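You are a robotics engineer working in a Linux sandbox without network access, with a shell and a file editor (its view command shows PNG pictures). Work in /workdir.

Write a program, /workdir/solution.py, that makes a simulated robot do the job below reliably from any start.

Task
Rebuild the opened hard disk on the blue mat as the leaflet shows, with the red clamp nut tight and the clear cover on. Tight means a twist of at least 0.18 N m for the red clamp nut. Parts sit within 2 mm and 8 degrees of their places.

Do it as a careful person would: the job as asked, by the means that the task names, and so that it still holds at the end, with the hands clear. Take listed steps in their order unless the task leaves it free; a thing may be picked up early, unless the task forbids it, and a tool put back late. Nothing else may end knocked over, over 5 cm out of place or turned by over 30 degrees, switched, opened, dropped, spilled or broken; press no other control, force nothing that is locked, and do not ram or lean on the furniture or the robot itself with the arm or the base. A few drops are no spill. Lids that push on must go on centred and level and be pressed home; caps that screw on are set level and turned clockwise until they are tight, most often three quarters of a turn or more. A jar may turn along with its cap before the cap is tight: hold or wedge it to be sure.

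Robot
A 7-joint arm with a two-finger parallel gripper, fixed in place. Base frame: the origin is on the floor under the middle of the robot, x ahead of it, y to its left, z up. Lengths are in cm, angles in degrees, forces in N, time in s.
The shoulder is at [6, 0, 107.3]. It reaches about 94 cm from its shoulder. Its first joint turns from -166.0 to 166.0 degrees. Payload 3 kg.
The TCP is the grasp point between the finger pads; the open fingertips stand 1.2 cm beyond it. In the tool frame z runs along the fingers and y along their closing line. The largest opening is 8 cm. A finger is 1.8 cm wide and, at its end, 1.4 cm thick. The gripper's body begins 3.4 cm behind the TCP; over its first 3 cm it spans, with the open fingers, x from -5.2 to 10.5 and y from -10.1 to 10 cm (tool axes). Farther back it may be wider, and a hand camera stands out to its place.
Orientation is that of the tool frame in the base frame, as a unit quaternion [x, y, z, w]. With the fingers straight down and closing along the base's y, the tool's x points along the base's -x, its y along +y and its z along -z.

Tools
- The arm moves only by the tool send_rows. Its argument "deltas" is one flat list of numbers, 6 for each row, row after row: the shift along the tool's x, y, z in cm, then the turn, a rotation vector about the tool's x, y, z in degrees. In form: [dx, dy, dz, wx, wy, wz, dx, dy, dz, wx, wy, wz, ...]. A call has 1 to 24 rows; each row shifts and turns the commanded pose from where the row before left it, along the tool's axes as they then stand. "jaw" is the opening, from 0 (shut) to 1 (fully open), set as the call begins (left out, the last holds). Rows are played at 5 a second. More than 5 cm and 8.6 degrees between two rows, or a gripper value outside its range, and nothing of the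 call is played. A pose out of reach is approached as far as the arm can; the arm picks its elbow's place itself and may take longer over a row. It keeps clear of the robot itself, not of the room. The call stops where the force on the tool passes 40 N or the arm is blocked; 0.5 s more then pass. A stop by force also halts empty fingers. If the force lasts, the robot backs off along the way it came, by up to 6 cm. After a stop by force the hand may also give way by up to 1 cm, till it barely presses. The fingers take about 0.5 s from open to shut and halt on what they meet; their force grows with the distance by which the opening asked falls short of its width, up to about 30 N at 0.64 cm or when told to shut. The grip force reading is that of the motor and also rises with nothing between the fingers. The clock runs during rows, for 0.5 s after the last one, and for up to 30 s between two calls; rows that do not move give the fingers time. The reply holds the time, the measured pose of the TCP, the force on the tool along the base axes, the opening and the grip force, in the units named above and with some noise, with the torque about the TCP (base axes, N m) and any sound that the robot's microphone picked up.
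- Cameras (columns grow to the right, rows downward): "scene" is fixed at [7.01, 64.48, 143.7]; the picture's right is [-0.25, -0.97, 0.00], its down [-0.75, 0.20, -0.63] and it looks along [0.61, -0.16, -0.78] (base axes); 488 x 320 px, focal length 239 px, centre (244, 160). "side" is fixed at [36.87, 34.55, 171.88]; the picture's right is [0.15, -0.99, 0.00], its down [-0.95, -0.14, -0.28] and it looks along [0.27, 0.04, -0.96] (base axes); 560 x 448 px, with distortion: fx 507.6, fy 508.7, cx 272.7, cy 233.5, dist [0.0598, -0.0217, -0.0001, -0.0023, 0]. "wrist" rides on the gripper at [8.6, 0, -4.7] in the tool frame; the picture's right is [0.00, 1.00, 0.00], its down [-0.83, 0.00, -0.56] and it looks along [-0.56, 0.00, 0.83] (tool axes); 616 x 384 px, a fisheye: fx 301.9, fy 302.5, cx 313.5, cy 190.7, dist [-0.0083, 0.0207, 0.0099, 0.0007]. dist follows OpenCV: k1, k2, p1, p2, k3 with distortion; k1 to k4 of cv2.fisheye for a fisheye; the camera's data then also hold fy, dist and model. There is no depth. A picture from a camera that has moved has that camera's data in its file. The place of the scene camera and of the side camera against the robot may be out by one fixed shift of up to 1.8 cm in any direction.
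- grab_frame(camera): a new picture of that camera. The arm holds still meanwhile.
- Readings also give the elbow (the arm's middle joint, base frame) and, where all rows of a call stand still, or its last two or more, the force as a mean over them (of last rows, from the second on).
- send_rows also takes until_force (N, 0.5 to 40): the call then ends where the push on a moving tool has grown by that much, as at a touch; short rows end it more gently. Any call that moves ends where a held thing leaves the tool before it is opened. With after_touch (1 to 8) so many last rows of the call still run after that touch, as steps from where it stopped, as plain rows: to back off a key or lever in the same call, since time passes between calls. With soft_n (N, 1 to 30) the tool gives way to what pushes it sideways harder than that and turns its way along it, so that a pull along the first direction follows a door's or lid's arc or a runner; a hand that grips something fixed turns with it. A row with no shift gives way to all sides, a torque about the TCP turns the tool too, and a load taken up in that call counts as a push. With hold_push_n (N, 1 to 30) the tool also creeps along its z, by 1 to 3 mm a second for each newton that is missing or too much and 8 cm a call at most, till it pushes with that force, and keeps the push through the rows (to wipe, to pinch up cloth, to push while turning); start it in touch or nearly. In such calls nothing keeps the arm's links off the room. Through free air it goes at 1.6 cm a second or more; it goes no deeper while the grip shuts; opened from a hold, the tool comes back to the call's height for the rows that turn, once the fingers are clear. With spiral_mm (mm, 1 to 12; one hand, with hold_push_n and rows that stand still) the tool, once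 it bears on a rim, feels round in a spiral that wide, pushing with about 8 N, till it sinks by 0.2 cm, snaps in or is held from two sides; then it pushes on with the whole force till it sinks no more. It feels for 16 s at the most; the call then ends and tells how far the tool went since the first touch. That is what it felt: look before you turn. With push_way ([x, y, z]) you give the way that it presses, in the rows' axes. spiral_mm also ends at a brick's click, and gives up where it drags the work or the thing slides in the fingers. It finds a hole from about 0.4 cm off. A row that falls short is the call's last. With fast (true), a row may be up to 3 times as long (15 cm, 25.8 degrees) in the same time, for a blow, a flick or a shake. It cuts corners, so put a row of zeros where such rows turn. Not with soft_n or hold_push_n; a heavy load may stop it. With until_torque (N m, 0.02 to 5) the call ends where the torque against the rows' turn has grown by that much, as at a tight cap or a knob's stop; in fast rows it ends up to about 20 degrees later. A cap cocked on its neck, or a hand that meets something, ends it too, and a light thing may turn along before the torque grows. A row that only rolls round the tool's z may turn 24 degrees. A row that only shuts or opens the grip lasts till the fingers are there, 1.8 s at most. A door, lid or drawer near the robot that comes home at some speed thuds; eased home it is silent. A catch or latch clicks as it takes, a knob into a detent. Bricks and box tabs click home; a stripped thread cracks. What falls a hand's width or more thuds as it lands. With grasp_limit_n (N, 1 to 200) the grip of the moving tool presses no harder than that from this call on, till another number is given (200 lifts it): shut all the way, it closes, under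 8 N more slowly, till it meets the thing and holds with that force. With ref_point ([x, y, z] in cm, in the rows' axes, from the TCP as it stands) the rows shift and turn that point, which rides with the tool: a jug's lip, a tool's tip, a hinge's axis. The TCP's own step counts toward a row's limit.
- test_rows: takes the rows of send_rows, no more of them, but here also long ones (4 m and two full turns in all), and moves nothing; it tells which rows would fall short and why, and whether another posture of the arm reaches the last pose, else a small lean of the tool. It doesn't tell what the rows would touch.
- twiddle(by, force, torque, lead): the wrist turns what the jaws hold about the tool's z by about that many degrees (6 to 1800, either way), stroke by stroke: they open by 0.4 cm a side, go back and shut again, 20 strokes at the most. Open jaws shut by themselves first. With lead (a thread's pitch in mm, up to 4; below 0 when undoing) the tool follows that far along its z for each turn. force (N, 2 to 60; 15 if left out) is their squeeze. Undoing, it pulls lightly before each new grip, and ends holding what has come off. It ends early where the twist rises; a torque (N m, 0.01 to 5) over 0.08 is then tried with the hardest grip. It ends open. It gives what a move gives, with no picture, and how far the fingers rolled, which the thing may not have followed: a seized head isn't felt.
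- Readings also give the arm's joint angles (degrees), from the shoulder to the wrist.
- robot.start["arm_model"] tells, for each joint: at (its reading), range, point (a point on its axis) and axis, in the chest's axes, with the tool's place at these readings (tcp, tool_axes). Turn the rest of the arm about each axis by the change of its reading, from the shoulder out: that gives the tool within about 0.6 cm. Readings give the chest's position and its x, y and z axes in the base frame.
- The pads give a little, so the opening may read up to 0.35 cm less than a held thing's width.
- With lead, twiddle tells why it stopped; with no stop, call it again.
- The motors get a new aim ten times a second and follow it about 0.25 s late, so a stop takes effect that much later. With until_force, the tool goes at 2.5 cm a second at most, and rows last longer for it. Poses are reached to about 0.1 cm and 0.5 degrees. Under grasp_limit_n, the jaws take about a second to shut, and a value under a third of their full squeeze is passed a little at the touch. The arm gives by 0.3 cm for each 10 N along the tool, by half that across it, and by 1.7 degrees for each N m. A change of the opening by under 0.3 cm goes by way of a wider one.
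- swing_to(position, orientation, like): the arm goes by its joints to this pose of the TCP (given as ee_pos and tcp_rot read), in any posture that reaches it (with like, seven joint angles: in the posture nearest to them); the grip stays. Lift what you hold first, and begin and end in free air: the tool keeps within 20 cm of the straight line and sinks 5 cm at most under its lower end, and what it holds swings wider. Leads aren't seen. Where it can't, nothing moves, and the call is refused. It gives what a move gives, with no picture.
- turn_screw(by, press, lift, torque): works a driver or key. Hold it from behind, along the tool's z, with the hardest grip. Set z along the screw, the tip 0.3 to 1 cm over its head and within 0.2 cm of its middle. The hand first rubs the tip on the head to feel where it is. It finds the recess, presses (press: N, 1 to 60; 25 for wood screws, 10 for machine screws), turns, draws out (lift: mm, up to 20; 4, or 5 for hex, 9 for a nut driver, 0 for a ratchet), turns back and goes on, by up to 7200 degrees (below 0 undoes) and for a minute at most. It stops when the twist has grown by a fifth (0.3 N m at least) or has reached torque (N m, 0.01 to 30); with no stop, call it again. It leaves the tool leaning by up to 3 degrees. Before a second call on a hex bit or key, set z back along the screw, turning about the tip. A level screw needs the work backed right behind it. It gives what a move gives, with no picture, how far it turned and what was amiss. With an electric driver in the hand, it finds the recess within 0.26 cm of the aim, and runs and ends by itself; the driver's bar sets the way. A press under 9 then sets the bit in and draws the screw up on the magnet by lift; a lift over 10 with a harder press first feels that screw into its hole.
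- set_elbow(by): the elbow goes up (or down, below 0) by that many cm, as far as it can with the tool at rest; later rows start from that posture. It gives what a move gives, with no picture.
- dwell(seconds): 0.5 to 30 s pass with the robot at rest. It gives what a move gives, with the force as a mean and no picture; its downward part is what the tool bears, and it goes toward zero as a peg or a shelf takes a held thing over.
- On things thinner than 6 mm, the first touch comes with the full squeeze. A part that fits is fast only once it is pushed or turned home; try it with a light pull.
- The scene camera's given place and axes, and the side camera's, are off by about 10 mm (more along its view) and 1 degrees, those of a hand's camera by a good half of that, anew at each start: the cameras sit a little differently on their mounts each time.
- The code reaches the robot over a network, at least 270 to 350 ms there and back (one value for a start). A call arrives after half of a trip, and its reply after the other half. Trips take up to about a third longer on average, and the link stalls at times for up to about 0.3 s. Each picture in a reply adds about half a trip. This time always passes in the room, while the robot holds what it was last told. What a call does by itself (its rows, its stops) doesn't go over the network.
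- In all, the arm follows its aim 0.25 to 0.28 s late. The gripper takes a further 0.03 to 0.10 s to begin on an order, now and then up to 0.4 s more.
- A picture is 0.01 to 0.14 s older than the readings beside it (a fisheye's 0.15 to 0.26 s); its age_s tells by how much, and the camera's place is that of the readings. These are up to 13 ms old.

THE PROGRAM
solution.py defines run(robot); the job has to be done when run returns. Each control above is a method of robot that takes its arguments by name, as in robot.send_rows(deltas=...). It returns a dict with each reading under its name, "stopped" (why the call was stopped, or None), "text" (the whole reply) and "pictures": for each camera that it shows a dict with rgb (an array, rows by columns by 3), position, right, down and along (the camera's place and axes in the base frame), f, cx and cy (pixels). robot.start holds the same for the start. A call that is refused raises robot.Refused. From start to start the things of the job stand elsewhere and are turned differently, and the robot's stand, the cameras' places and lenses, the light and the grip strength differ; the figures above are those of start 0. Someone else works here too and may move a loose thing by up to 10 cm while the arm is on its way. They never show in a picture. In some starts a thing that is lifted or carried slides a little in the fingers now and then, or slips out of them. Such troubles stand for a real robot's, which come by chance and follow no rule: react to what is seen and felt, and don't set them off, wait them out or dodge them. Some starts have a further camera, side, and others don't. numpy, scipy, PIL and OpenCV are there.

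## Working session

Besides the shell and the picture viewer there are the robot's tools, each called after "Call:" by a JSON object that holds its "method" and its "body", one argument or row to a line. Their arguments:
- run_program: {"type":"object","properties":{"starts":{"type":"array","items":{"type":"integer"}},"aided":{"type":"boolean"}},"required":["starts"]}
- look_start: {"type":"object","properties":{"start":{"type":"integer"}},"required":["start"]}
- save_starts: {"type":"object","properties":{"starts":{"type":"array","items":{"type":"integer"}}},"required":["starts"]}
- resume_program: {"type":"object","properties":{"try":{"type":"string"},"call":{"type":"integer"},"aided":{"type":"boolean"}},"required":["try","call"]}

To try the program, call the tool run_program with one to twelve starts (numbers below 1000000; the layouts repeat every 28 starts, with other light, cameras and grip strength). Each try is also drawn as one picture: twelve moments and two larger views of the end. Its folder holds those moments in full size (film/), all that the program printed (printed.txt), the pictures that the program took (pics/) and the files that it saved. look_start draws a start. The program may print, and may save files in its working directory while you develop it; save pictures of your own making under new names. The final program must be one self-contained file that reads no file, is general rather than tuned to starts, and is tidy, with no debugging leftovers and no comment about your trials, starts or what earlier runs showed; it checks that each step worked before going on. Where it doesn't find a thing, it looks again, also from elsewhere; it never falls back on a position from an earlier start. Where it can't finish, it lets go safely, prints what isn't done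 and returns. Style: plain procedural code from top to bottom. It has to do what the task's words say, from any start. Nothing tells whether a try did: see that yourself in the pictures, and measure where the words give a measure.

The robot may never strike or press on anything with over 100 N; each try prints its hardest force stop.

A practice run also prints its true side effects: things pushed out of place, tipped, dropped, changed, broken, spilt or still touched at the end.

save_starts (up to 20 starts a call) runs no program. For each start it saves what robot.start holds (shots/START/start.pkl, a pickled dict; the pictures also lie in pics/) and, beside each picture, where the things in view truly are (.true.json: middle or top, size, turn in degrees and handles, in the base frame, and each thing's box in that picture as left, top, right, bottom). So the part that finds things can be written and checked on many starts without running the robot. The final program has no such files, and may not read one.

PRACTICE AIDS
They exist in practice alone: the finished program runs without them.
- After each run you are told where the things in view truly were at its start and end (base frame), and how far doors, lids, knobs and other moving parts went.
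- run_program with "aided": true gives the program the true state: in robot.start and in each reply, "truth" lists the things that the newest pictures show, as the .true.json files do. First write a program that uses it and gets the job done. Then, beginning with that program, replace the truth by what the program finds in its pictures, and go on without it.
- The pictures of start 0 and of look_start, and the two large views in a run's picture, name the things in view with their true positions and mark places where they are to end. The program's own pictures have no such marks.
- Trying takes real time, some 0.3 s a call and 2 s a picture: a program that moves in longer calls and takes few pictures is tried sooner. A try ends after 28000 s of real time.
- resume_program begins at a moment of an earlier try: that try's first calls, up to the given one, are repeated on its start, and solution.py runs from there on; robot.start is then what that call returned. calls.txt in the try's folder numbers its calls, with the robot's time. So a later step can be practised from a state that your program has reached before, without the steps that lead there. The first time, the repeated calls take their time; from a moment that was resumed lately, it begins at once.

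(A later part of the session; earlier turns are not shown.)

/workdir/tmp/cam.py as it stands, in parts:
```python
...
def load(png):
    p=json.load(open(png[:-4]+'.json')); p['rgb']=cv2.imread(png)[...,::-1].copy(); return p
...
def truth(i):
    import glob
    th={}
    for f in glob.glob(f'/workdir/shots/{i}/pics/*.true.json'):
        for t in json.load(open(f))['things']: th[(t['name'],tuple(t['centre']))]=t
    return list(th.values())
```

```bash
cd /workdir && cat tmp/cam.py tmp/m0.py tmp/m1.py tmp/ba1.py tmp/a1.py
```

```text
import numpy as np, cv2, json, pickle
def project(pic, P):
    P=np.asarray(P,float); d=P-np.asarray(pic['position'])
    x=d@np.asarray(pic['right']); y=d@np.asarray(pic['down']); z=d@np.asarray(pic['along'])
    k=pic.get('dist'); m=pic.get('model'); fx=pic['f']; fy=pic.get('fy',fx)
    if m=='fisheye':
        r=np.hypot(x,y)+1e-12; th=np.arctan2(r,z); t2=th*th
        td=th*(1+t2*(k[0]+t2*(k[1]+t2*(k[2]+t2*k[3]))))
        u=x/r*td; v=y/r*td
    else:
        z=np.where(z>1e-3,z,1e-3); u=x/z; v=y/z
        if k is not None:
            r2=np.minimum(u*u+v*v,3); s=1+r2*(k[0]+r2*(k[1]+r2*k[4]))
            u,v=u*s+2*k[2]*u*v+k[3]*(r2+2*u*u), v*s+k[2]*(r2+2*v*v)+2*k[3]*u*v
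    return np.stack([fx*u+pic['cx'],fy*v+pic['cy']],-1)
def ortho(pic,c,yaw,w,h,res,z):
    a=np.radians(yaw); ex=np.array([np.cos(a),np.sin(a),0]); ey=np.array([-np.sin(a),np.cos(a),0])
    U,V=np.meshgrid((np.arange(int(w/res))+.5)*res-w/2,h/2-(np.arange(int(h/res))+.5)*res)
    P=np.array([c[0],c[1],z])+U[...,None]*ex+V[...,None]*ey
    uv=project(pic,P).astype(np.float32)
    return cv2.remap(pic['rgb'],uv[...,0],uv[...,1],cv2.INTER_CUBIC)
def load(png):
    p=json.load(open(png[:-4]+'.json')); p['rgb']=cv2.imread(png)[...,::-1].copy(); return p
def save(n,im): cv2.imwrite(n,im[...,::-1])
def truth(i):
    import glob
    th={}
    for f in glob.glob(f'/workdir/shots/{i}/pics/*.true.json'):
        for t in json.load(open(f))['things']: th[(t['name'],tuple(t['centre']))]=t
    return list(th.values())
import sys; sys.path.insert(0,'tmp')
from cam import *
import glob
from scipy.spatial.transform import Rotation as Rot
from scipy.optimize import least_squares
np.set_printoptions(precision=3,suppress=True,linewidth=160)
cal,X=pickle.load(open('tmp/cal0.pkl','rb'))
def corr(p,x=cal):
    C=np.array([p['right'],p['down'],p['along']]).T; C=Rot.from_matrix(C).as_matrix()
    q=dict(p); q['position']=p['position']+C@x[:3]; C2=C@Rot.from_rotvec(np.radians(x[3:6])).as_matrix()
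    q['right'],q['down'],q['along']=C2.T
    return q
def inframe(q,c,yaw):
    R=Rot.from_euler('z',yaw,degrees=True).as_matrix(); q=dict(q)
    q['position']=R.T@(q['position']-c)
    for k in('right','down','along'): q[k]=R.T@q[k]
    return q
def L(n,d='runs/006_start0/'): return corr(pickle.load(open(d+n+'.pkl','rb'))['pictures']['wrist'])
DC=np.r_[X[:4,:2].mean(0),75.2]; e=X[1]-X[0]+X[3]-X[2]; DY=np.degrees(np.arctan2(e[1],e[0]))
def grid(o,c,w,h,res,step=0.5):
    o=o.copy()
    for x in np.arange(np.ceil((c[0]-w/2)/step)*step,c[0]+w/2,step):
        u=int(round((x-c[0]+w/2)/res-.5)); o[:8,u:u+1]=(255,255,0); 
        if abs(x-round(x))<1e-6: cv2.putText(o,f'{x:.0f}',(u-4,20),0,0.4,(255,255,0),1)
        for y in np.arange(np.ceil((c[1]-h/2)/step)*step,c[1]+h/2,step):
            v=int(round((c[1]+h/2-y)/res-.5)); o[v:v+1,u:u+1]=(0,255,0)
    for y in np.arange(np.ceil((c[1]-h/2)/step)*step,c[1]+h/2,step):
        v=int(round((c[1]+h/2-y)/res-.5)); o[v:v+1,:8]=(255,255,0)
        if abs(y-round(y))<1e-6: cv2.putText(o,f'{y:.0f}',(10,v+4),0,0.4,(255,255,0),1)
    return o
def gam(o,g=0.6): return (255*(o/255.)**g).astype(np.uint8)
if __name__=='__main__':
    print(DC,DY)
    P=[inframe(L(f'd{k}'),DC,DY) for k in range(18)]
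    def med(z,ks,c=(0,0),w=19,h=14,res=0.0125): return np.median([ortho(P[k],c,0,w,h,res,z) for k in ks],0).astype(np.uint8)
    o=med(1.05,(1,3,5,7,9,11,13))
    save('tmp/a.png',grid(gam(o),(0,0),19,14,0.0125))
import sys; sys.path.insert(0,'tmp')
from m0 import *
P=[inframe(L(f'd{k}'),DC,DY) for k in range(18)]
def vis(q,X):
    uv=project(q,X)
    return (8<uv[...,0])&(uv[...,0]<608)&(8<uv[...,1])&(uv[...,1]<376)&~((uv[...,1]>300)&(((uv[...,0]>60)&(uv[...,0]<200))|((uv[...,0]>420)&(uv[...,0]<560))))
def blob(q,Xj,rad,s1=0.05,sign=1):
    res=0.02; o=ortho(q,Xj[:2],0,2.0,2.0,res,Xj[2]).astype(np.float32).mean(2)
    g=sign*(cv2.GaussianBlur(o,(0,0),s1/res)-cv2.GaussianBlur(o,(0,0),3*s1/res))
    yy,xx=np.mgrid[:100,:100]; g2=np.where(np.hypot(xx-49.5,yy-49.5)*res<rad,g,-999)
    v,u=np.unravel_index(g2.argmax(),g.shape)
    du=(g[v,u-1]-g[v,u+1])/(2*(g[v,u-1]-2*g[v,u]+g[v,u+1])); dv=(g[v-1,u]-g[v+1,u])/(2*(g[v-1,u]-2*g[v,u]+g[v+1,u]))
    return project(q,Xj+np.array([(u+np.clip(du,-1,1)-49.5)*res,(49.5-v-np.clip(dv,-1,1))*res,0])),g[v,u]
def hits(q,pts,tan,reach,pol=0,chan=None):
    uv=project(q,pts); t=project(q,pts+0.01*tan)-uv; t/=np.linalg.norm(t,axis=1)[:,None]+1e-9
    n=np.stack([t[:,1],-t[:,0]],1)
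    s=np.arange(-reach-1,reach+1.01,0.25)
    m=(uv[:,None]+s[None,:,None]*n[:,None]).astype(np.float32)
    v=cv2.remap(q['rgb'].astype(np.float32),m[...,0],m[...,1],cv2.INTER_CUBIC)
    g=v[:,4:]-v[:,:-4]; s=s[2:-2]
    g=np.linalg.norm(g,axis=2) if pol==0 else pol*g@(np.ones(3)/1.7 if chan is None else np.array(chan))
    i=np.clip(g.argmax(1),1,len(s)-2); k=np.arange(len(i)); a,b,c=g[k,i-1],g[k,i],g[k,i+1]
    ok=(b>=a)&(b>=c)&(b>4)&vis(q,pts)
    off=s[i]+0.25*(a-c)/(2*(a-2*b+c)-1e-9)
    return uv+off[:,None]*n,n,ok
def fit(model,x,P,reaches=(4,2.5,2,1.5),name=''):
    x=np.array(x,float)
    for reach in reaches:
        H=[]
        for q in P:
            for j,(pts,tan,pol,keep) in enumerate(model(x,q['position'])):
                h,n,ok=hits(q,pts,tan,reach,pol); H.append((q,j,h,n,ok&keep))
        def res(v):
            out=[]; last=None
            for q,j,h,n,ok in H:
                if q is not last: M=model(v,q['position']); last=q
                out.append(((project(q,M[j][0])-h)*n).sum(1)[ok])
            return np.concatenate(out+[(v-x)*0.3])
        s=least_squares(res,x,loss='cauchy',f_scale=0.4); x=s.x
    print(name,x,'n',len(s.fun),'med',np.median(np.abs(s.fun)).round(3)); return x
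def circ(c,r,n=48):
    a=np.arange(n)*2*np.pi/n; d=np.stack([np.cos(a),np.sin(a),0*a],1); return np.array(c)+r*d,np.stack([-d[:,1],d[:,0],0*a],1),d
def seg(a,b,n=10):
    a=np.array(a,float);b=np.array(b,float); t=np.linspace(0.12,0.88,n)[:,None]; return a+t*(b-a),np.tile((b-a)/np.linalg.norm(b-a),(n,1))
def sides(c,r,z0,z1,cam,pol=0):
    d=np.array([c[0]-cam[0],c[1]-cam[1],0]); D=np.linalg.norm(d); d/=D; e=np.array([-d[1],d[0],0]); out=[]
    k=min(r/D,0.99)
    for sg in (1,-1):
        o=np.array([c[0],c[1],0])+r*(sg*e*np.sqrt(1-k*k)-d*k)
        p,t=seg(o+[0,0,z0],o+[0,0,z1],8); out.append((p,t*sg,pol,np.full(8,D>4)))
    return out
def rect(c,a,w,h,z,n=10):
    R=Rot.from_euler('z',a,degrees=True).as_matrix(); K=[np.array([c[0],c[1],z])+R@np.array([sx*w/2,sy*h/2,0]) for sx,sy in((1,-1),(1,1),(-1,1),(-1,-1))]
    return [seg(K[i],K[(i+1)%4],n) for i in range(4)]
if __name__=='__main__':
    for nm,x in dict(pivot=(2.6,-1.37,2.7),pa=(3.6,1.3,2.4),pb=(5.35,-2.07,2.4),c1=(6.8,4.55,2.3),c2=(6.8,-4.55,2.3),c3=(-6.8,4.55,2.3),c4=(-6.8,-4.55,2.3),tag=(0.8,3.85,1.1)).items():
        x=np.array(x)
        for rad in (0.5,0.25,0.15):
            O=[(q,)+blob(q,x,rad) for q in P if vis(q,x)]
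            s=least_squares(lambda v:np.concatenate([project(q,v)-u for q,u,sc in O]),x,loss='cauchy',f_scale=0.5); x=s.x
        print(nm,x,len(O),np.median(np.abs(s.fun)).round(2))
    def flange(x,cam):
        p,t,d=circ(x[:3],x[3]); dd=(np.r_[x[:2],0]-cam*[1,1,0]); dd/=np.linalg.norm(dd); return [(p,t,0,np.abs(d@dd-0.2)<0.55)]
    fit(flange,(-2.9,0.25,1.3,1.55),P,name='flange')
    fit(lambda x,cam:sides(x,x[2],1.9,2.6,cam),(-2.9,0.25,0.95),P,name='hub sides')
    def top(x,cam):
        p,t,d=circ(x[:3],x[3]); dd=(np.r_[x[:2],0]-cam*[1,1,0]); dd/=np.linalg.norm(dd); return [(p,t,0,d@dd>0.3)]
    fit(top,(-2.9,0.25,3.0,0.85),P,name='hub top far')
    for nm,x in dict(pivot=(2.6,-1.37,.2),pa=(3.6,1.3,.15),pb=(5.35,-2.07,.15)).items(): fit(lambda x,cam:sides(x,x[2],1.7,2.3,cam),x,P,name=nm)
    fit(lambda x,cam:[(p,t,0,np.ones(10,bool)) for p,t in rect(x[:2],x[2],x[3],x[4],x[5])],(0.8,3.85,0,1.6,1,1.05),P,name='tag')
    fit(lambda x,cam:[(p,t,0,(p-cam)@np.array([t[0,1],-t[0,0],0])>0) for p,t in rect(x[:2],x[2],x[3],x[4],x[5],30)],(0,0,0,18.4,13.2,0.6),P,name='stand far top')
    fit(lambda x,cam:[(p,t,0,(p-cam)@np.array([t[0,1],-t[0,0],0])>0) for p,t in rect(x[:2],x[2],x[3],x[4],x[5],30)],(0,0,0,14.7,10.2,1.5),P,name='wall far top')
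    for nm,c in dict(hub=(-2.9,0.25,2),ramp=(-1.65,-3.63,1.1),piv=(4,-1,1.7),filt=(4.2,3.35,1.1)).items():
        out=[]
        for k in (2,4,6,8,10,12):
            u=project(P[k],np.array(c)); im=cv2.getRectSubPix(P[k]['rgb'],(130,110),(float(u[0]),float(u[1])))[::-1,::-1]
            out.append(cv2.resize(gam(im),None,fx=3,fy=3,interpolation=cv2.INTER_CUBIC))
        save(f'tmp/{nm}.png',np.vstack([np.hstack(out[:3]),np.hstack(out[3:])]))
    save('tmp/a.png',np.vstack([cv2.imread(f'tmp/{n}.png')[330:,:,::-1] for n in('hub','ramp','piv','filt')]))
import sys; sys.path.insert(0,'tmp')
from cam import *
import glob
from scipy.spatial.transform import Rotation as Rot
from scipy.optimize import least_squares
np.set_printoptions(precision=3,suppress=True,linewidth=160)
d='runs/006_start0/'
P=[pickle.load(open(d+f'd{k}.pkl','rb'))['pictures']['wrist'] for k in range(18)]
def corr(p,x):
    C=np.array([p['right'],p['down'],p['along']]).T; C=Rot.from_matrix(C).as_matrix()
    q=dict(p); q['position']=p['position']+C@x[:3]; C2=C@Rot.from_rotvec(np.radians(x[3:6])).as_matrix()
    q['right'],q['down'],q['along']=C2.T
    if len(x)>6: q['f']=p['f']*(1+x[6]/100); q['fy']=p['fy']*(1+x[6]/100); q['cx']=p['cx']+x[7]; q['cy']=p['cy']+x[8]
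    return q
def w(u,v,z=75.8):
    a=np.radians(-45); x=(u-300)*.04;y=(250-v)*.04
    return np.array([62+x*np.cos(a)-y*np.sin(a),43+x*np.sin(a)+y*np.cos(a),z])
man={1:{0:(32,75),1:(497,72),2:(33,394),3:(497,395),4:(290,126)},5:{1:(483,46),2:(18,370),3:(482,369),4:(270,94)},9:{1:(457,62),3:(457,381),4:(241,112)},13:{0:(8,88),1:(471,87),3:(471,409),4:(260,144)}}
obs=[(k,j,project(P[k],w(*uv))) for k in man for j,uv in man[k].items()]
obs+=[(4,3,np.array([126,118.])),(4,2,np.array([562,124.])),(4,4,np.array([331,305.]))]
X=np.array([w(*man[1][j]) for j in range(5)])
def solve(obs,X,n=6,prior=1):
    def res(v):
        Q=[corr(p,v[:n]) for p in P]; XX=v[n:].reshape(-1,3)
        return np.concatenate([project(Q[k],XX[j])-uv for k,j,uv in obs]+[v[:6]*0.5*prior])
    s=least_squares(res,np.r_[np.zeros(n),X.ravel()],loss='soft_l1',f_scale=0.5)
    r=s.fun[:-6].reshape(-1,2)
    print('cal',s.x[:n],'rms',np.sqrt((r**2).mean()),'med',np.median(np.abs(r)),len(obs)); return s.x[:n],s.x[n:].reshape(-1,3),r,s
cal,X,r,s=solve(obs,X,6,0.1); print(X)
def dot(q,Xj,rad):
    res=0.02; o=ortho(q,Xj[:2],0,2.0,2.0,res,Xj[2]).astype(np.float32).mean(2)
    o=np.log(o+15)
    g=cv2.GaussianBlur(o,(0,0),0.16/res)-cv2.GaussianBlur(o,(0,0),0.06/res)
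    yy,xx=np.mgrid[:100,:100]; g2=np.where(np.hypot(xx-49.5,yy-49.5)*res<rad,g,-9)
    v,u=np.unravel_index(g2.argmax(),g.shape)
    du=(g[v,u-1]-g[v,u+1])/(2*(g[v,u-1]-2*g[v,u]+g[v,u+1])); dv=(g[v-1,u]-g[v+1,u])/(2*(g[v-1,u]-2*g[v,u]+g[v+1,u]))
    return project(q,Xj+np.array([(u+du-49.5)*res,(49.5-v-dv)*res,0])),g[v,u]
for rad in (0.4,0.25,0.15):
    obs=[]
    for k,p in enumerate(P):
        q=corr(p,cal)
        for j in range(5):
            uv=project(q,X[j])
            if not(10<uv[0]<606 and 10<uv[1]<374): continue
            if uv[1]>305 and (90<uv[0]<200 or 420<uv[0]<530): continue
            u2,sc=dot(q,X[j],rad)
            if sc>0.06: obs.append((k,j,u2))
    cal,X,r,s=solve(obs,X,6,0.05)
print(X)
for k in range(18):
    print(k,[ (o[1],np.round(rr,2).tolist()) for o,rr in zip(obs,r) if o[0]==k])
print(np.sqrt(np.diag(np.linalg.inv(s.jac.T@s.jac)))[:9]*0.2)
c9,X9,r,s=solve(obs,X,9,0.05); print(X9)
print(np.linalg.norm(X[0]-X[1]),np.linalg.norm(X[2]-X[3]),np.linalg.norm(X[0]-X[2]),np.linalg.norm(X[1]-X[3]))
pickle.dump((cal,X),open('tmp/cal0.pkl','wb'))
import sys; sys.path.insert(0,'tmp')
from cam import *
np.set_printoptions(precision=2,suppress=True,linewidth=160)
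for i in range(28):
    d=pickle.load(open(f'shots/{i}/start.pkl','rb')); s=''
    for c in ('side','scene','wrist'):
        p=d['pictures'][c]; o=ortho(p,(50,20),0,160,180,0.5,75.2).astype(np.float32)
        L=np.log(o+8); m=((L[...,2]-L[...,0]>0.35)&(L[...,2]-L[...,1]>0.12)&(o[...,2]>40)).astype(np.uint8)
        m=cv2.morphologyEx(m,cv2.MORPH_OPEN,np.ones((3,3),np.uint8))
        n,lab,st,_=cv2.connectedComponentsWithStats(cv2.morphologyEx(m,cv2.MORPH_CLOSE,np.ones((9,9),np.uint8)))
        if n<2: s+=f' | {c} none'; continue
        k=1+st[1:,4].argmax(); pts=np.argwhere(lab==k)[:,::-1].astype(np.float32)
        (cx,cy),(w,h),a=cv2.minAreaRect(pts)
        if w<h: w,h,a=h,w,a+90
        s+=f' | {50-80+cx*.5:.0f},{20+90-cy*.5:.0f} {w/2:.0f}x{h/2:.0f} {(-a+90)%180-90:.0f} {np.median(o[(lab==k)&(m>0)],0).astype(int)}'
    print(i,s)
```

View /workdir/start0/pics/000_side.png

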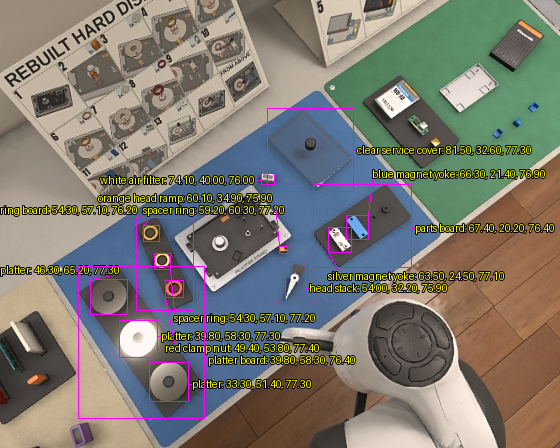

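View /workdir/start0/pics/000_wrist.png

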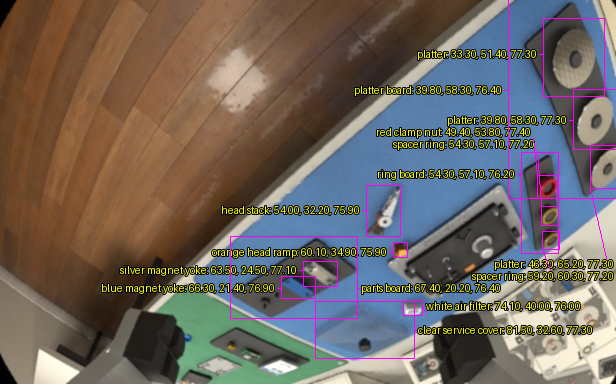

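```bash
cd /workdir && cat > tmp/q.py <<'E'
import sys; sys.path.insert(0,'tmp')
from cam import *
np.set_printoptions(precision=1,suppress=True,linewidth=200)
d=pickle.load(open('shots/0/start.pkl','rb'))
print(d.keys()); print(d['arm_model']); print({k:v for k,v in d['pictures']['wrist'].items() if k!='rgb'})
for t in truth(0)[:3]: print(t)
for i in range(28):
    d=pickle.load(open(f'shots/{i}/start.pkl','rb'))
    T={t['name']:t for t in truth(i)}
    s=f"{i} ee{np.array(d['ee_pos'])} ch{d['chest position'][2]:.1f} j7 {d['joint angles'][6]:.0f} "
    for n in ('head stack','orange head ramp','white air filter','clear service cover'):
        t=T[n]; s+=f"| {np.array(t['centre'])} {t['yaw']:.0f} {t['tilt']:.0f} "
    print(s)
E
python3 tmp/q.py
```

```text
dict_keys(['stopped', 'text', 'clock', 'ee_pos', 'tcp_rot', 'force', 'ft_torque', 'finger_gap', 'grip_force', 'joint angles', 'elbow', 'chest position', 'chest axes', 'pictures', 'arm_model'])
{'at': [34.12, -17.02, 0.03, 148.31, 0.01, 48.7, 34.14], 'range': [[-164.0, 164.0], [-99.0, 99.0], [-164.0, 164.0], [6.0, 174.0], [-164.0, 164.0], [-33.0, 179.0], [-209.0, 119.0]], 'point': [[6.0, 0.0, 0.0], [6.0, 0.0, 0.0], [-1.66, -5.19, 30.22], [4.87, -0.76, 32.63], [33.26, 18.49, 13.49], [33.26, 18.49, 13.49], [40.54, 23.43, 2.79]], 'axis': [[0.0, 0.0, 1.0], [-0.5609, 0.8279, 0.0], [-0.2423, -0.1642, 0.9562], [-0.5614, 0.8276, -0.0002], [0.6219, 0.4217, -0.6598], [-0.5613, 0.8276, -0.0001], [0.0002, 0.0, -1.0]], 'slides': [False, False, False, False, False, False, False], 'tcp': [40.54, 23.43, -7.21], 'tool_axes': [[-1.0, 0.0, -0.0002], [0.0, 1.0, 0.0], [0.0002, 0.0, -1.0]]}
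{'position': array([ 31.9,  23.5, 104.7]), 'right': array([ 0.,  1., -0.]), 'down': array([ 0.8, -0. ,  0.6]), 'along': array([ 0.6, -0. , -0.8]), 'f': 301.9, 'cx': 313.5, 'cy': 190.7, 'fy': 302.5, 'dist': array([-0.,  0.,  0.,  0.]), 'model': 'fisheye', 'age_s': 0.162}
{'name': 'platter', 'centre': [46.3, 65.2, 77.3], 'size': [6.5, 6.5, 0.1], 'yaw': -43.0, 'tilt': 0, 'foot_top_z': [77.2, 77.3], 'box': [204, 189, 225, 207]}
{'name': 'spacer ring', 'centre': [59.2, 60.3, 77.2], 'size': [2.9, 2.9, 0.4], 'yaw': -56.0, 'tilt': 0, 'foot_top_z': [77.0, 77.4], 'box': [217, 160, 225, 167]}
{'name': 'platter', 'centre': [39.8, 58.3, 77.3], 'size': [6.5, 6.5, 0.1], 'yaw': -43.0, 'tilt': 0, 'foot_top_z': [77.2, 77.3], 'box': [230, 201, 252, 221]}
0 ee[ 40.5  23.4 100.1] ch107.3 j7 34 | [54.  32.2 75.9] -15 0 | [60.1 34.9 75.9] -79 0 | [74.1 40.  76. ] -91 0 | [81.5 32.6 77.3] -129 0 
1 ee[ 47.7   5.6 103.5] ch107.3 j7 8 | [53.7 25.9 75.9] -137 0 | [58.  10.7 75.9] 113 0 | [81.1 34.6 76. ] -171 0 | [72.9 26.7 77.3] 122 0 
2 ee[ 43.6  -4.  100.1] ch107.3 j7 -6 | [54.8  9.4 75.9] 140 0 | [65.8 25.3 75.9] 23 0 | [58.8 47.7 76. ] -80 0 | [78.3 16.2 77.3] 147 0 
3 ee[ 10.9  45.3 102.5] ch107.3 j7 82 | [61.7 41.5 77.5] -22 0 | [36.  33.9 75.9] -47 0 | [63.8 33.4 76. ] 81 0 | [78.6 29.4 77.3] -64 0 
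4 ee[ 34.7  43.9 103.2] ch107.3 j7 57 | [61.1 12.1 76.2] -70 8 | [45.7 39.3 75.9] -96 0 | [65.6 50.3 76. ] 84 0 | [74.5 26.7 77.3] 157 0 
5 ee[ 11.   48.5 103.1] ch107.3 j7 83 | [66.7  5.7 75.9] -91 0 | [55.4 33.  75.9] -55 0 | [51.  32.8 76. ] 148 0 | [77.5 28.5 77.3] 43 0 
6 ee[ 36.8  42.2 108.3] ch107.3 j7 54 | [67.5 16.2 75.9] 130 0 | [42.  15.5 75.7] -45 0 | [67.2 -1.2 76. ] -114 0 | [75.8 23.5 77.3] 116 0 
7 ee[ 10.9  51.6 106.2] ch107.3 j7 84 | [59.3 55.3 76.5] -125 0 | [36.1 59.9 75.9] 63 0 | [29.4 61.7 76. ] 41 0 | [52.7 71.2 77.3] -174 0 
8 ee[ 38.9   6.9 105.6] ch107.3 j7 17 | [51.8 40.1 77. ] 107 3 | [57.2 48.2 75.9] 58 0 | [42.9 19.6 76. ] -131 0 | [65.4 32.5 77.3] -124 0 
9 ee[ 23.5  31.8 102.3] ch107.3 j7 61 | [56.6 38.2 76. ] -52 5 | [37.5 43.9 75.9] -18 0 | [30.2 74.1 76. ] -75 0 | [63.5 64.5 77.3] -160 0 
10 ee[ 42.  -24.2 104.1] ch107.3 j7 -18 | [ 59.  -21.5  75.9] -149 0 | [60.2 -3.  75.9] -73 0 | [67.6 -5.3 76. ] -14 0 | [ 86.2 -27.1  77.3] -105 0 
11 ee[ 11.2  54.  105.5] ch107.3 j7 84 | [58.8 12.1 76. ] -162 5 | [30.7 40.  75.9] -141 0 | [59.2 52.4 76. ] 99 0 | [81.2 25.1 77.3] -117 0 
12 ee[ 41.8  31.7 102.5] ch107.3 j7 42 | [41.9 23.5 75.9] 135 0 | [31.7 44.2 75.9] -36 0 | [69.1 39.9 76. ] -84 0 | [59.6 36.7 77.3] 132 0 
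13 ee[ 23.2  40.  104.3] ch107.3 j7 67 | [67.2 35.  75.9] 51 180 | [51.2 17.3 75.9] 154 0 | [45.6 34.8 76. ] -109 0 | [79.8 24.4 77.3] 103 0 
14 ee[ 34.1  34.8 107.2] ch107.3 j7 51 | [68.9 45.8 77.1] 60 22 | [58.9 19.5 75.9] 146 0 | [38.7 34.3 76. ] -127 0 | [83.7 30.1 77.3] 134 0 
15 ee[ 26.9  33.6 102.3] ch107.3 j7 58 | [71.3 22.1 75.9] -134 0 | [52.9 17.8 75.9] 177 0 | [67.5 36.2 76. ] 17 0 | [83.1 16.2 77.3] -138 0 
16 ee[ 35.4  43.  100.5] ch107.3 j7 56 | [57.1 22.2 75.9] -150 0 | [26.8 44.  75.9] -71 0 | [79.  37.4 76. ] -122 0 | [79.7 24.5 77.3] 137 0 
17 ee[ 36.9  25.4 108. ] ch107.3 j7 39 | [44.8 22.7 75.9] -153 0 | [65.1 30.  75.9] 146 0 | [62.6 45.5 76. ] 29 0 | [79.6 23.6 77.3] 81 0 
18 ee[ 47.5  26.7 107.3] ch107.3 j7 33 | [84.1 42.6 75.9] 124 0 | [48.6 28.6 75.9] -139 0 | [47.9 35.3 76. ] -123 0 | [74.5 33.7 77.3] -150 0 
19 ee[ 40.4  26.9 101.9] ch107.3 j7 38 | [54.1  8.8 75.9] -80 0 | [54.9 53.6 75.9] 164 0 | [68.1 24.4 76. ] 90 0 | [82.  17.9 77.3] 148 0 
20 ee[ 22.9  49.9 110. ] ch107.3 j7 71 | [63.7 14.5 75.9] -103 0 | [49.8 40.5 75.9] 146 0 | [61.4 31.2 76. ] 15 0 | [82.1 28.3 77.3] -9 0 
21 ee[ 37.2  10.5 108. ] ch107.3 j7 29 | [58.2 51.2 75.9] 108 0 | [43.8 64.4 75.9] 152 0 | [38.7 67.1 76. ] -29 0 | [33.6 39.1 77.3] 144 0 
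22 ee[ 16.7  50.8 100.8] ch107.3 j7 78 | [61.3 13.5 75.9] 118 0 | [54.9 64.9 75.9] -119 0 | [48.8 40.2 76. ] 98 0 | [77.  32.4 77.3] -136 0 
23 ee[ 21.6  45.2 100. ] ch107.3 j7 71 | [68.1 34.5 77.1] 118 16 | [60.  31.4 75.9] 105 0 | [63.7 48.4 76. ] 45 0 | [85.7 28.8 77.3] -49 0 
24 ee[ 39.3  31.1 100.4] ch107.3 j7 43 | [59.2 16.6 75.9] -92 0 | [57.6  6.8 75.9] 69 0 | [72.3 19.5 76. ] -91 0 | [89.7 25.7 77.3] 54 1 
25 ee[ 41.9  32.8 106.9] ch107.3 j7 42 | [88.9 14.2 75.9] -166 0 | [56.1 24.4 75.9] -133 0 | [80.6 11.3 76. ] -119 0 | [82.9 28.1 77.3] -154 0 
26 ee[ 39.1  27.6 100.4] ch107.3 j7 40 | [60.8 11.6 75.9] 45 0 | [70.9 19.2 75.9] -45 0 | [77.7 34.5 76. ] 6 0 | [86.8 22.3 77.3] 144 0 
27 ee[ 19.   47.3 107.2] ch107.3 j7 75 | [84.9 13.5 75.9] 149 2 | [51.  25.5 75.9] -41 0 | [60.5 19.3 76. ] -25 0 | [82.6 31.1 77.3] 70 0 
```

```bash
mkdir -p /workdir/src && cd /workdir && cat > src/a_core.py <<'E'
import cv2
import numpy as np
from scipy.optimize import least_squares
from scipy.spatial.transform import Rotation

SHOULDER = np.array([6.0, 0.0, 107.3])
MOUNT = np.array([8.58, 0.0, -4.75])
UP = np.array([0.0, 0.0, 1.0])
STATE = {}


def unit(v):
    return v / (np.linalg.norm(v, axis=-1, keepdims=True) + 1e-12)


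def wrap(angle, period=360.0):
    return (angle + period / 2) % period - period / 2


def heading(angle):
    return np.array([np.cos(np.radians(angle)), np.sin(np.radians(angle)), 0.0])


def bearing(v):
    return np.degrees(np.arctan2(v[1], v[0]))


def turned(vector):
    return Rotation.from_rotvec(vector, degrees=True).as_matrix()


def attitude(yaw, lean=(0.0, 0.0)):
    return turned([lean[1], -lean[0], 0.0]) @ turned(yaw * UP) @ np.diag([-1.0, 1.0, -1.0])


def yaw_and_lean(p, R):
    lean = unit(R[:2, 2]) * np.degrees(np.arccos(np.clip(-R[2, 2], -1, 1)))
    yaw = bearing(-(turned([-lean[1], lean[0], 0.0]) @ R)[:, 0])
    middle = bearing(p - SHOULDER) + 45
    return middle + wrap(yaw - middle), lean


def reachable(p, R):
    out = p - SHOULDER
    side = unit(out - R[:, 2] * (out @ R[:, 2]))
    wrist = out - 20.7 * R[:, 2] - 8.8 * side
    return 24 < np.linalg.norm(wrist) < 70.5 and abs(yaw_and_lean(p, R)[0] - bearing(out) - 45) < 150


def note(reply):
    STATE["reply"] = reply
    STATE["p"] = np.array(reply["ee_pos"], float) + STATE["bias"]
    STATE["R"] = Rotation.from_quat(reply["tcp_rot"]).as_matrix()
    return reply


def move(robot, p, R=None, step=4.5, still=0, **options):
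    p0, R0 = STATE["aim"]
    p, R = np.array(p, float), R0 if R is None else R
    a, b = np.r_[p0, np.hstack(yaw_and_lean(p0, R0))], np.r_[p, np.hstack(yaw_and_lean(p, R))]
    count = int(max(np.linalg.norm(p - p0) / step, np.linalg.norm(b[3:] - a[3:]) / 7.5)) + 1
    rows = []
    for q in np.linspace(a, b, count + 1)[1:]:
        R1 = attitude(q[3], q[4:])
        rows.append(np.r_[R0.T @ (q[:3] - p0), Rotation.from_matrix(R0.T @ R1).as_rotvec(degrees=True)])
        p0, R0 = q[:3], R1
    rows += [np.zeros(6)] * still
    for i in range(0, len(rows), 24):
        reply = note(robot.send_rows(deltas=np.concatenate(rows[i:i + 24]).tolist(), **options))
        if reply["stopped"]:
            break
    arrived = not reply["stopped"] and np.linalg.norm(STATE["p"] - p) < 0.5
    STATE["aim"] = (p, R) if arrived else (STATE["p"], STATE["R"])
    return arrived


def project(pic, points):
    x, y, z = np.moveaxis((points - pic["at"]) @ pic["axes"], -1, 0)
    r = np.hypot(x, y) + 1e-9
    k = pic["dist"]
    if pic["fisheye"]:
        t = np.arctan2(r, z)
        t2 = t * t
        scale = t * (1 + t2 * (k[0] + t2 * (k[1] + t2 * (k[2] + t2 * k[3])))) / r
    else:
        z = np.maximum(z, 1e-3)
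        t2 = np.minimum((r / z) ** 2, 2)
        scale = (1 + t2 * (k[0] + t2 * k[1])) / z
    return np.stack([x * scale, y * scale], -1) * pic["f"] + pic["centre"]


def picture(raw):
    axes = Rotation.from_matrix(np.array([raw["right"], raw["down"], raw["along"]]).T).as_matrix()
    dist = raw.get("dist")
    return dict(rgb=raw["rgb"], at=np.array(raw["position"], float), axes=axes,
                f=np.array([raw["f"], raw.get("fy", raw["f"])]), centre=np.array([raw["cx"], raw["cy"]]),
                dist=np.zeros(4) if dist is None else np.array(dist), fisheye=raw.get("model") == "fisheye")


def sample(image, uv):
    flat = uv.reshape(-1, 2).astype(np.float32)
    count = len(flat)
    flat = np.resize(flat, ((count + 999) // 1000, 1000, 2))
    values = cv2.remap(image, flat, None, cv2.INTER_LINEAR)
    return values.reshape((-1,) + image.shape[2:])[:count].reshape(uv.shape[:-1] + image.shape[2:])


def plane(centre, yaw, width, depth, cell):
    u, v = np.meshgrid(np.arange(-width / 2, width / 2 + 1e-6, cell), np.arange(-depth / 2, depth / 2 + 1e-6, cell))
    return np.asarray(centre) + u[..., None] * heading(yaw) + v[..., None] * heading(yaw + 90)


def is_blue(rgb):
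    level = np.log(rgb + 8.0)
    return (level[..., 2] - level[..., 0] > 0.35) & (level[..., 2] - level[..., 1] > 0.12) & (rgb[..., 2] > 40)


def find_mat(pics, z):
    grid = plane([45, 10, z], 0, 170, 210, 0.5)
    votes = np.any([is_blue(sample(pic["rgb"], project(pic, grid))) for pic in pics], 0).astype(np.uint8)
    votes = cv2.morphologyEx(votes, cv2.MORPH_OPEN, np.ones((3, 3)))
    count, labels, stats, _ = cv2.connectedComponentsWithStats(cv2.morphologyEx(votes, cv2.MORPH_CLOSE, np.ones((9, 9))))
    if count < 2 or stats[1:, 4].max() < 1500:
        return None
    (x, y), (width, depth), yaw = cv2.minAreaRect(grid[labels == 1 + stats[1:, 4].argmax()][:, :2].astype(np.float32))
    centre = np.array([x, y, z])
    yaw += 90 * (width < depth)
    return centre, yaw + 180 * (heading(yaw + 90) @ (centre - SHOULDER) < 0)


def begin(robot):
    STATE["bias"] = np.zeros(3)
    note(robot.start)
    STATE["bias"] = robot.start["pictures"]["wrist"]["position"] - STATE["p"] - STATE["R"] @ MOUNT
    note(robot.start)
    STATE["aim"] = STATE["p"], STATE["R"]
E
cat > src/x_survey.py <<'E'

import pickle, time
def run(robot):
    t0=time.time()
    begin(robot)
    centre,yaw=find_mat([picture(p) for p in robot.start['pictures'].values()],75.2)
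    out=[]
    for u,v in ((0,-17),(-22,-17),(-22,2),(0,2),(22,2),(22,-17)):
        cam=centre+u*heading(yaw)+v*heading(yaw+90)+26*UP
        for tilt in range(-15,30,5):
            R=attitude(yaw+90,tilt*heading(yaw+90)); p=cam-R@MOUNT
            if reachable(p,R): break
        ok=move(robot,p,R,still=2)
        r=robot.grab_frame(camera='wrist'); r['last']=STATE['reply']; out.append(r)
        print(u,v,tilt,ok,np.round(STATE['p']-p,2),STATE['reply']['joint angles'])
    pickle.dump(dict(start=robot.start,views=out,mat=(centre,yaw)),open('survey.pkl','wb'))
    print('real',time.time()-t0,STATE['reply']['clock'])
E
cat src/a_core.py src/x_survey.py > solution.py; python3 - <<'E'
import sys; sys.path.insert(0,'/workdir')
from solution import *
import pickle
for i in range(28):
    d=pickle.load(open(f'/workdir/shots/{i}/start.pkl','rb'))
    c,y=find_mat([picture(p) for p in d['pictures'].values()],75.2)
    c2,y2=find_mat([picture(p) for k,p in d['pictures'].items() if k!='side'],75.2)
    print(i,c.round(0),round(wrap(y)),c2.round(0),round(wrap(y2)))
E
```

```text
0 [60. 42. 75.] -44 [60. 42. 75.] -44
1 [57. 38. 75.] -45 [57. 38. 75.] -45
2 [59. 31. 75.] -45 [59. 31. 75.] -46
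3 [52. 42. 75.] -45 [53. 43. 75.] -44
4 [55. 40. 75.] -46 [55. 41. 75.] -46
5 [61. 40. 75.] -45 [60. 42. 75.] -45
6 [56. 33. 75.] -45 [56. 33. 75.] -44
7 [31. 66. 75.] 0 [31. 66. 75.] 0
8 [49. 37. 75.] -45 [49. 38. 75.] -45
9 [43. 57. 75.] 0 [43. 57. 75.] 0
10 [78. -7. 75.] -89 [78. -7. 75.] -90
11 [54. 40. 75.] -45 [54. 40. 75.] -45
12 [41. 45. 75.] -45 [42. 44. 75.] -45
13 [55. 38. 75.] -45 [53. 39. 75.] -44
14 [64. 40. 75.] -45 [64. 40. 75.] -45
15 [58. 28. 75.] -45 [59. 28. 75.] -45
16 [60. 35. 75.] -45 [61. 36. 75.] -45
17 [53. 36. 75.] -45 [53. 36. 75.] -45
18 [59. 41. 75.] -45 [60. 41. 75.] -45
19 [56. 32. 75.] -46 [56. 32. 75.] -46
20 [64. 38. 75.] -45 [63. 38. 75.] -45
21 [42. 44. 75.] -45 [42. 43. 75.] -46
22 [56. 49. 75.] -45 [56. 49. 75.] -45
23 [67. 35. 75.] -45 [66. 34. 75.] -45
24 [57. 28. 75.] -45 [57. 28. 75.] -45
25 [66. 38. 75.] -44 [66. 38. 75.] -44
26 [67. 28. 75.] -45 [67. 28. 75.] -45
27 [64. 37. 75.] -45 [65. 37. 75.] -45
```

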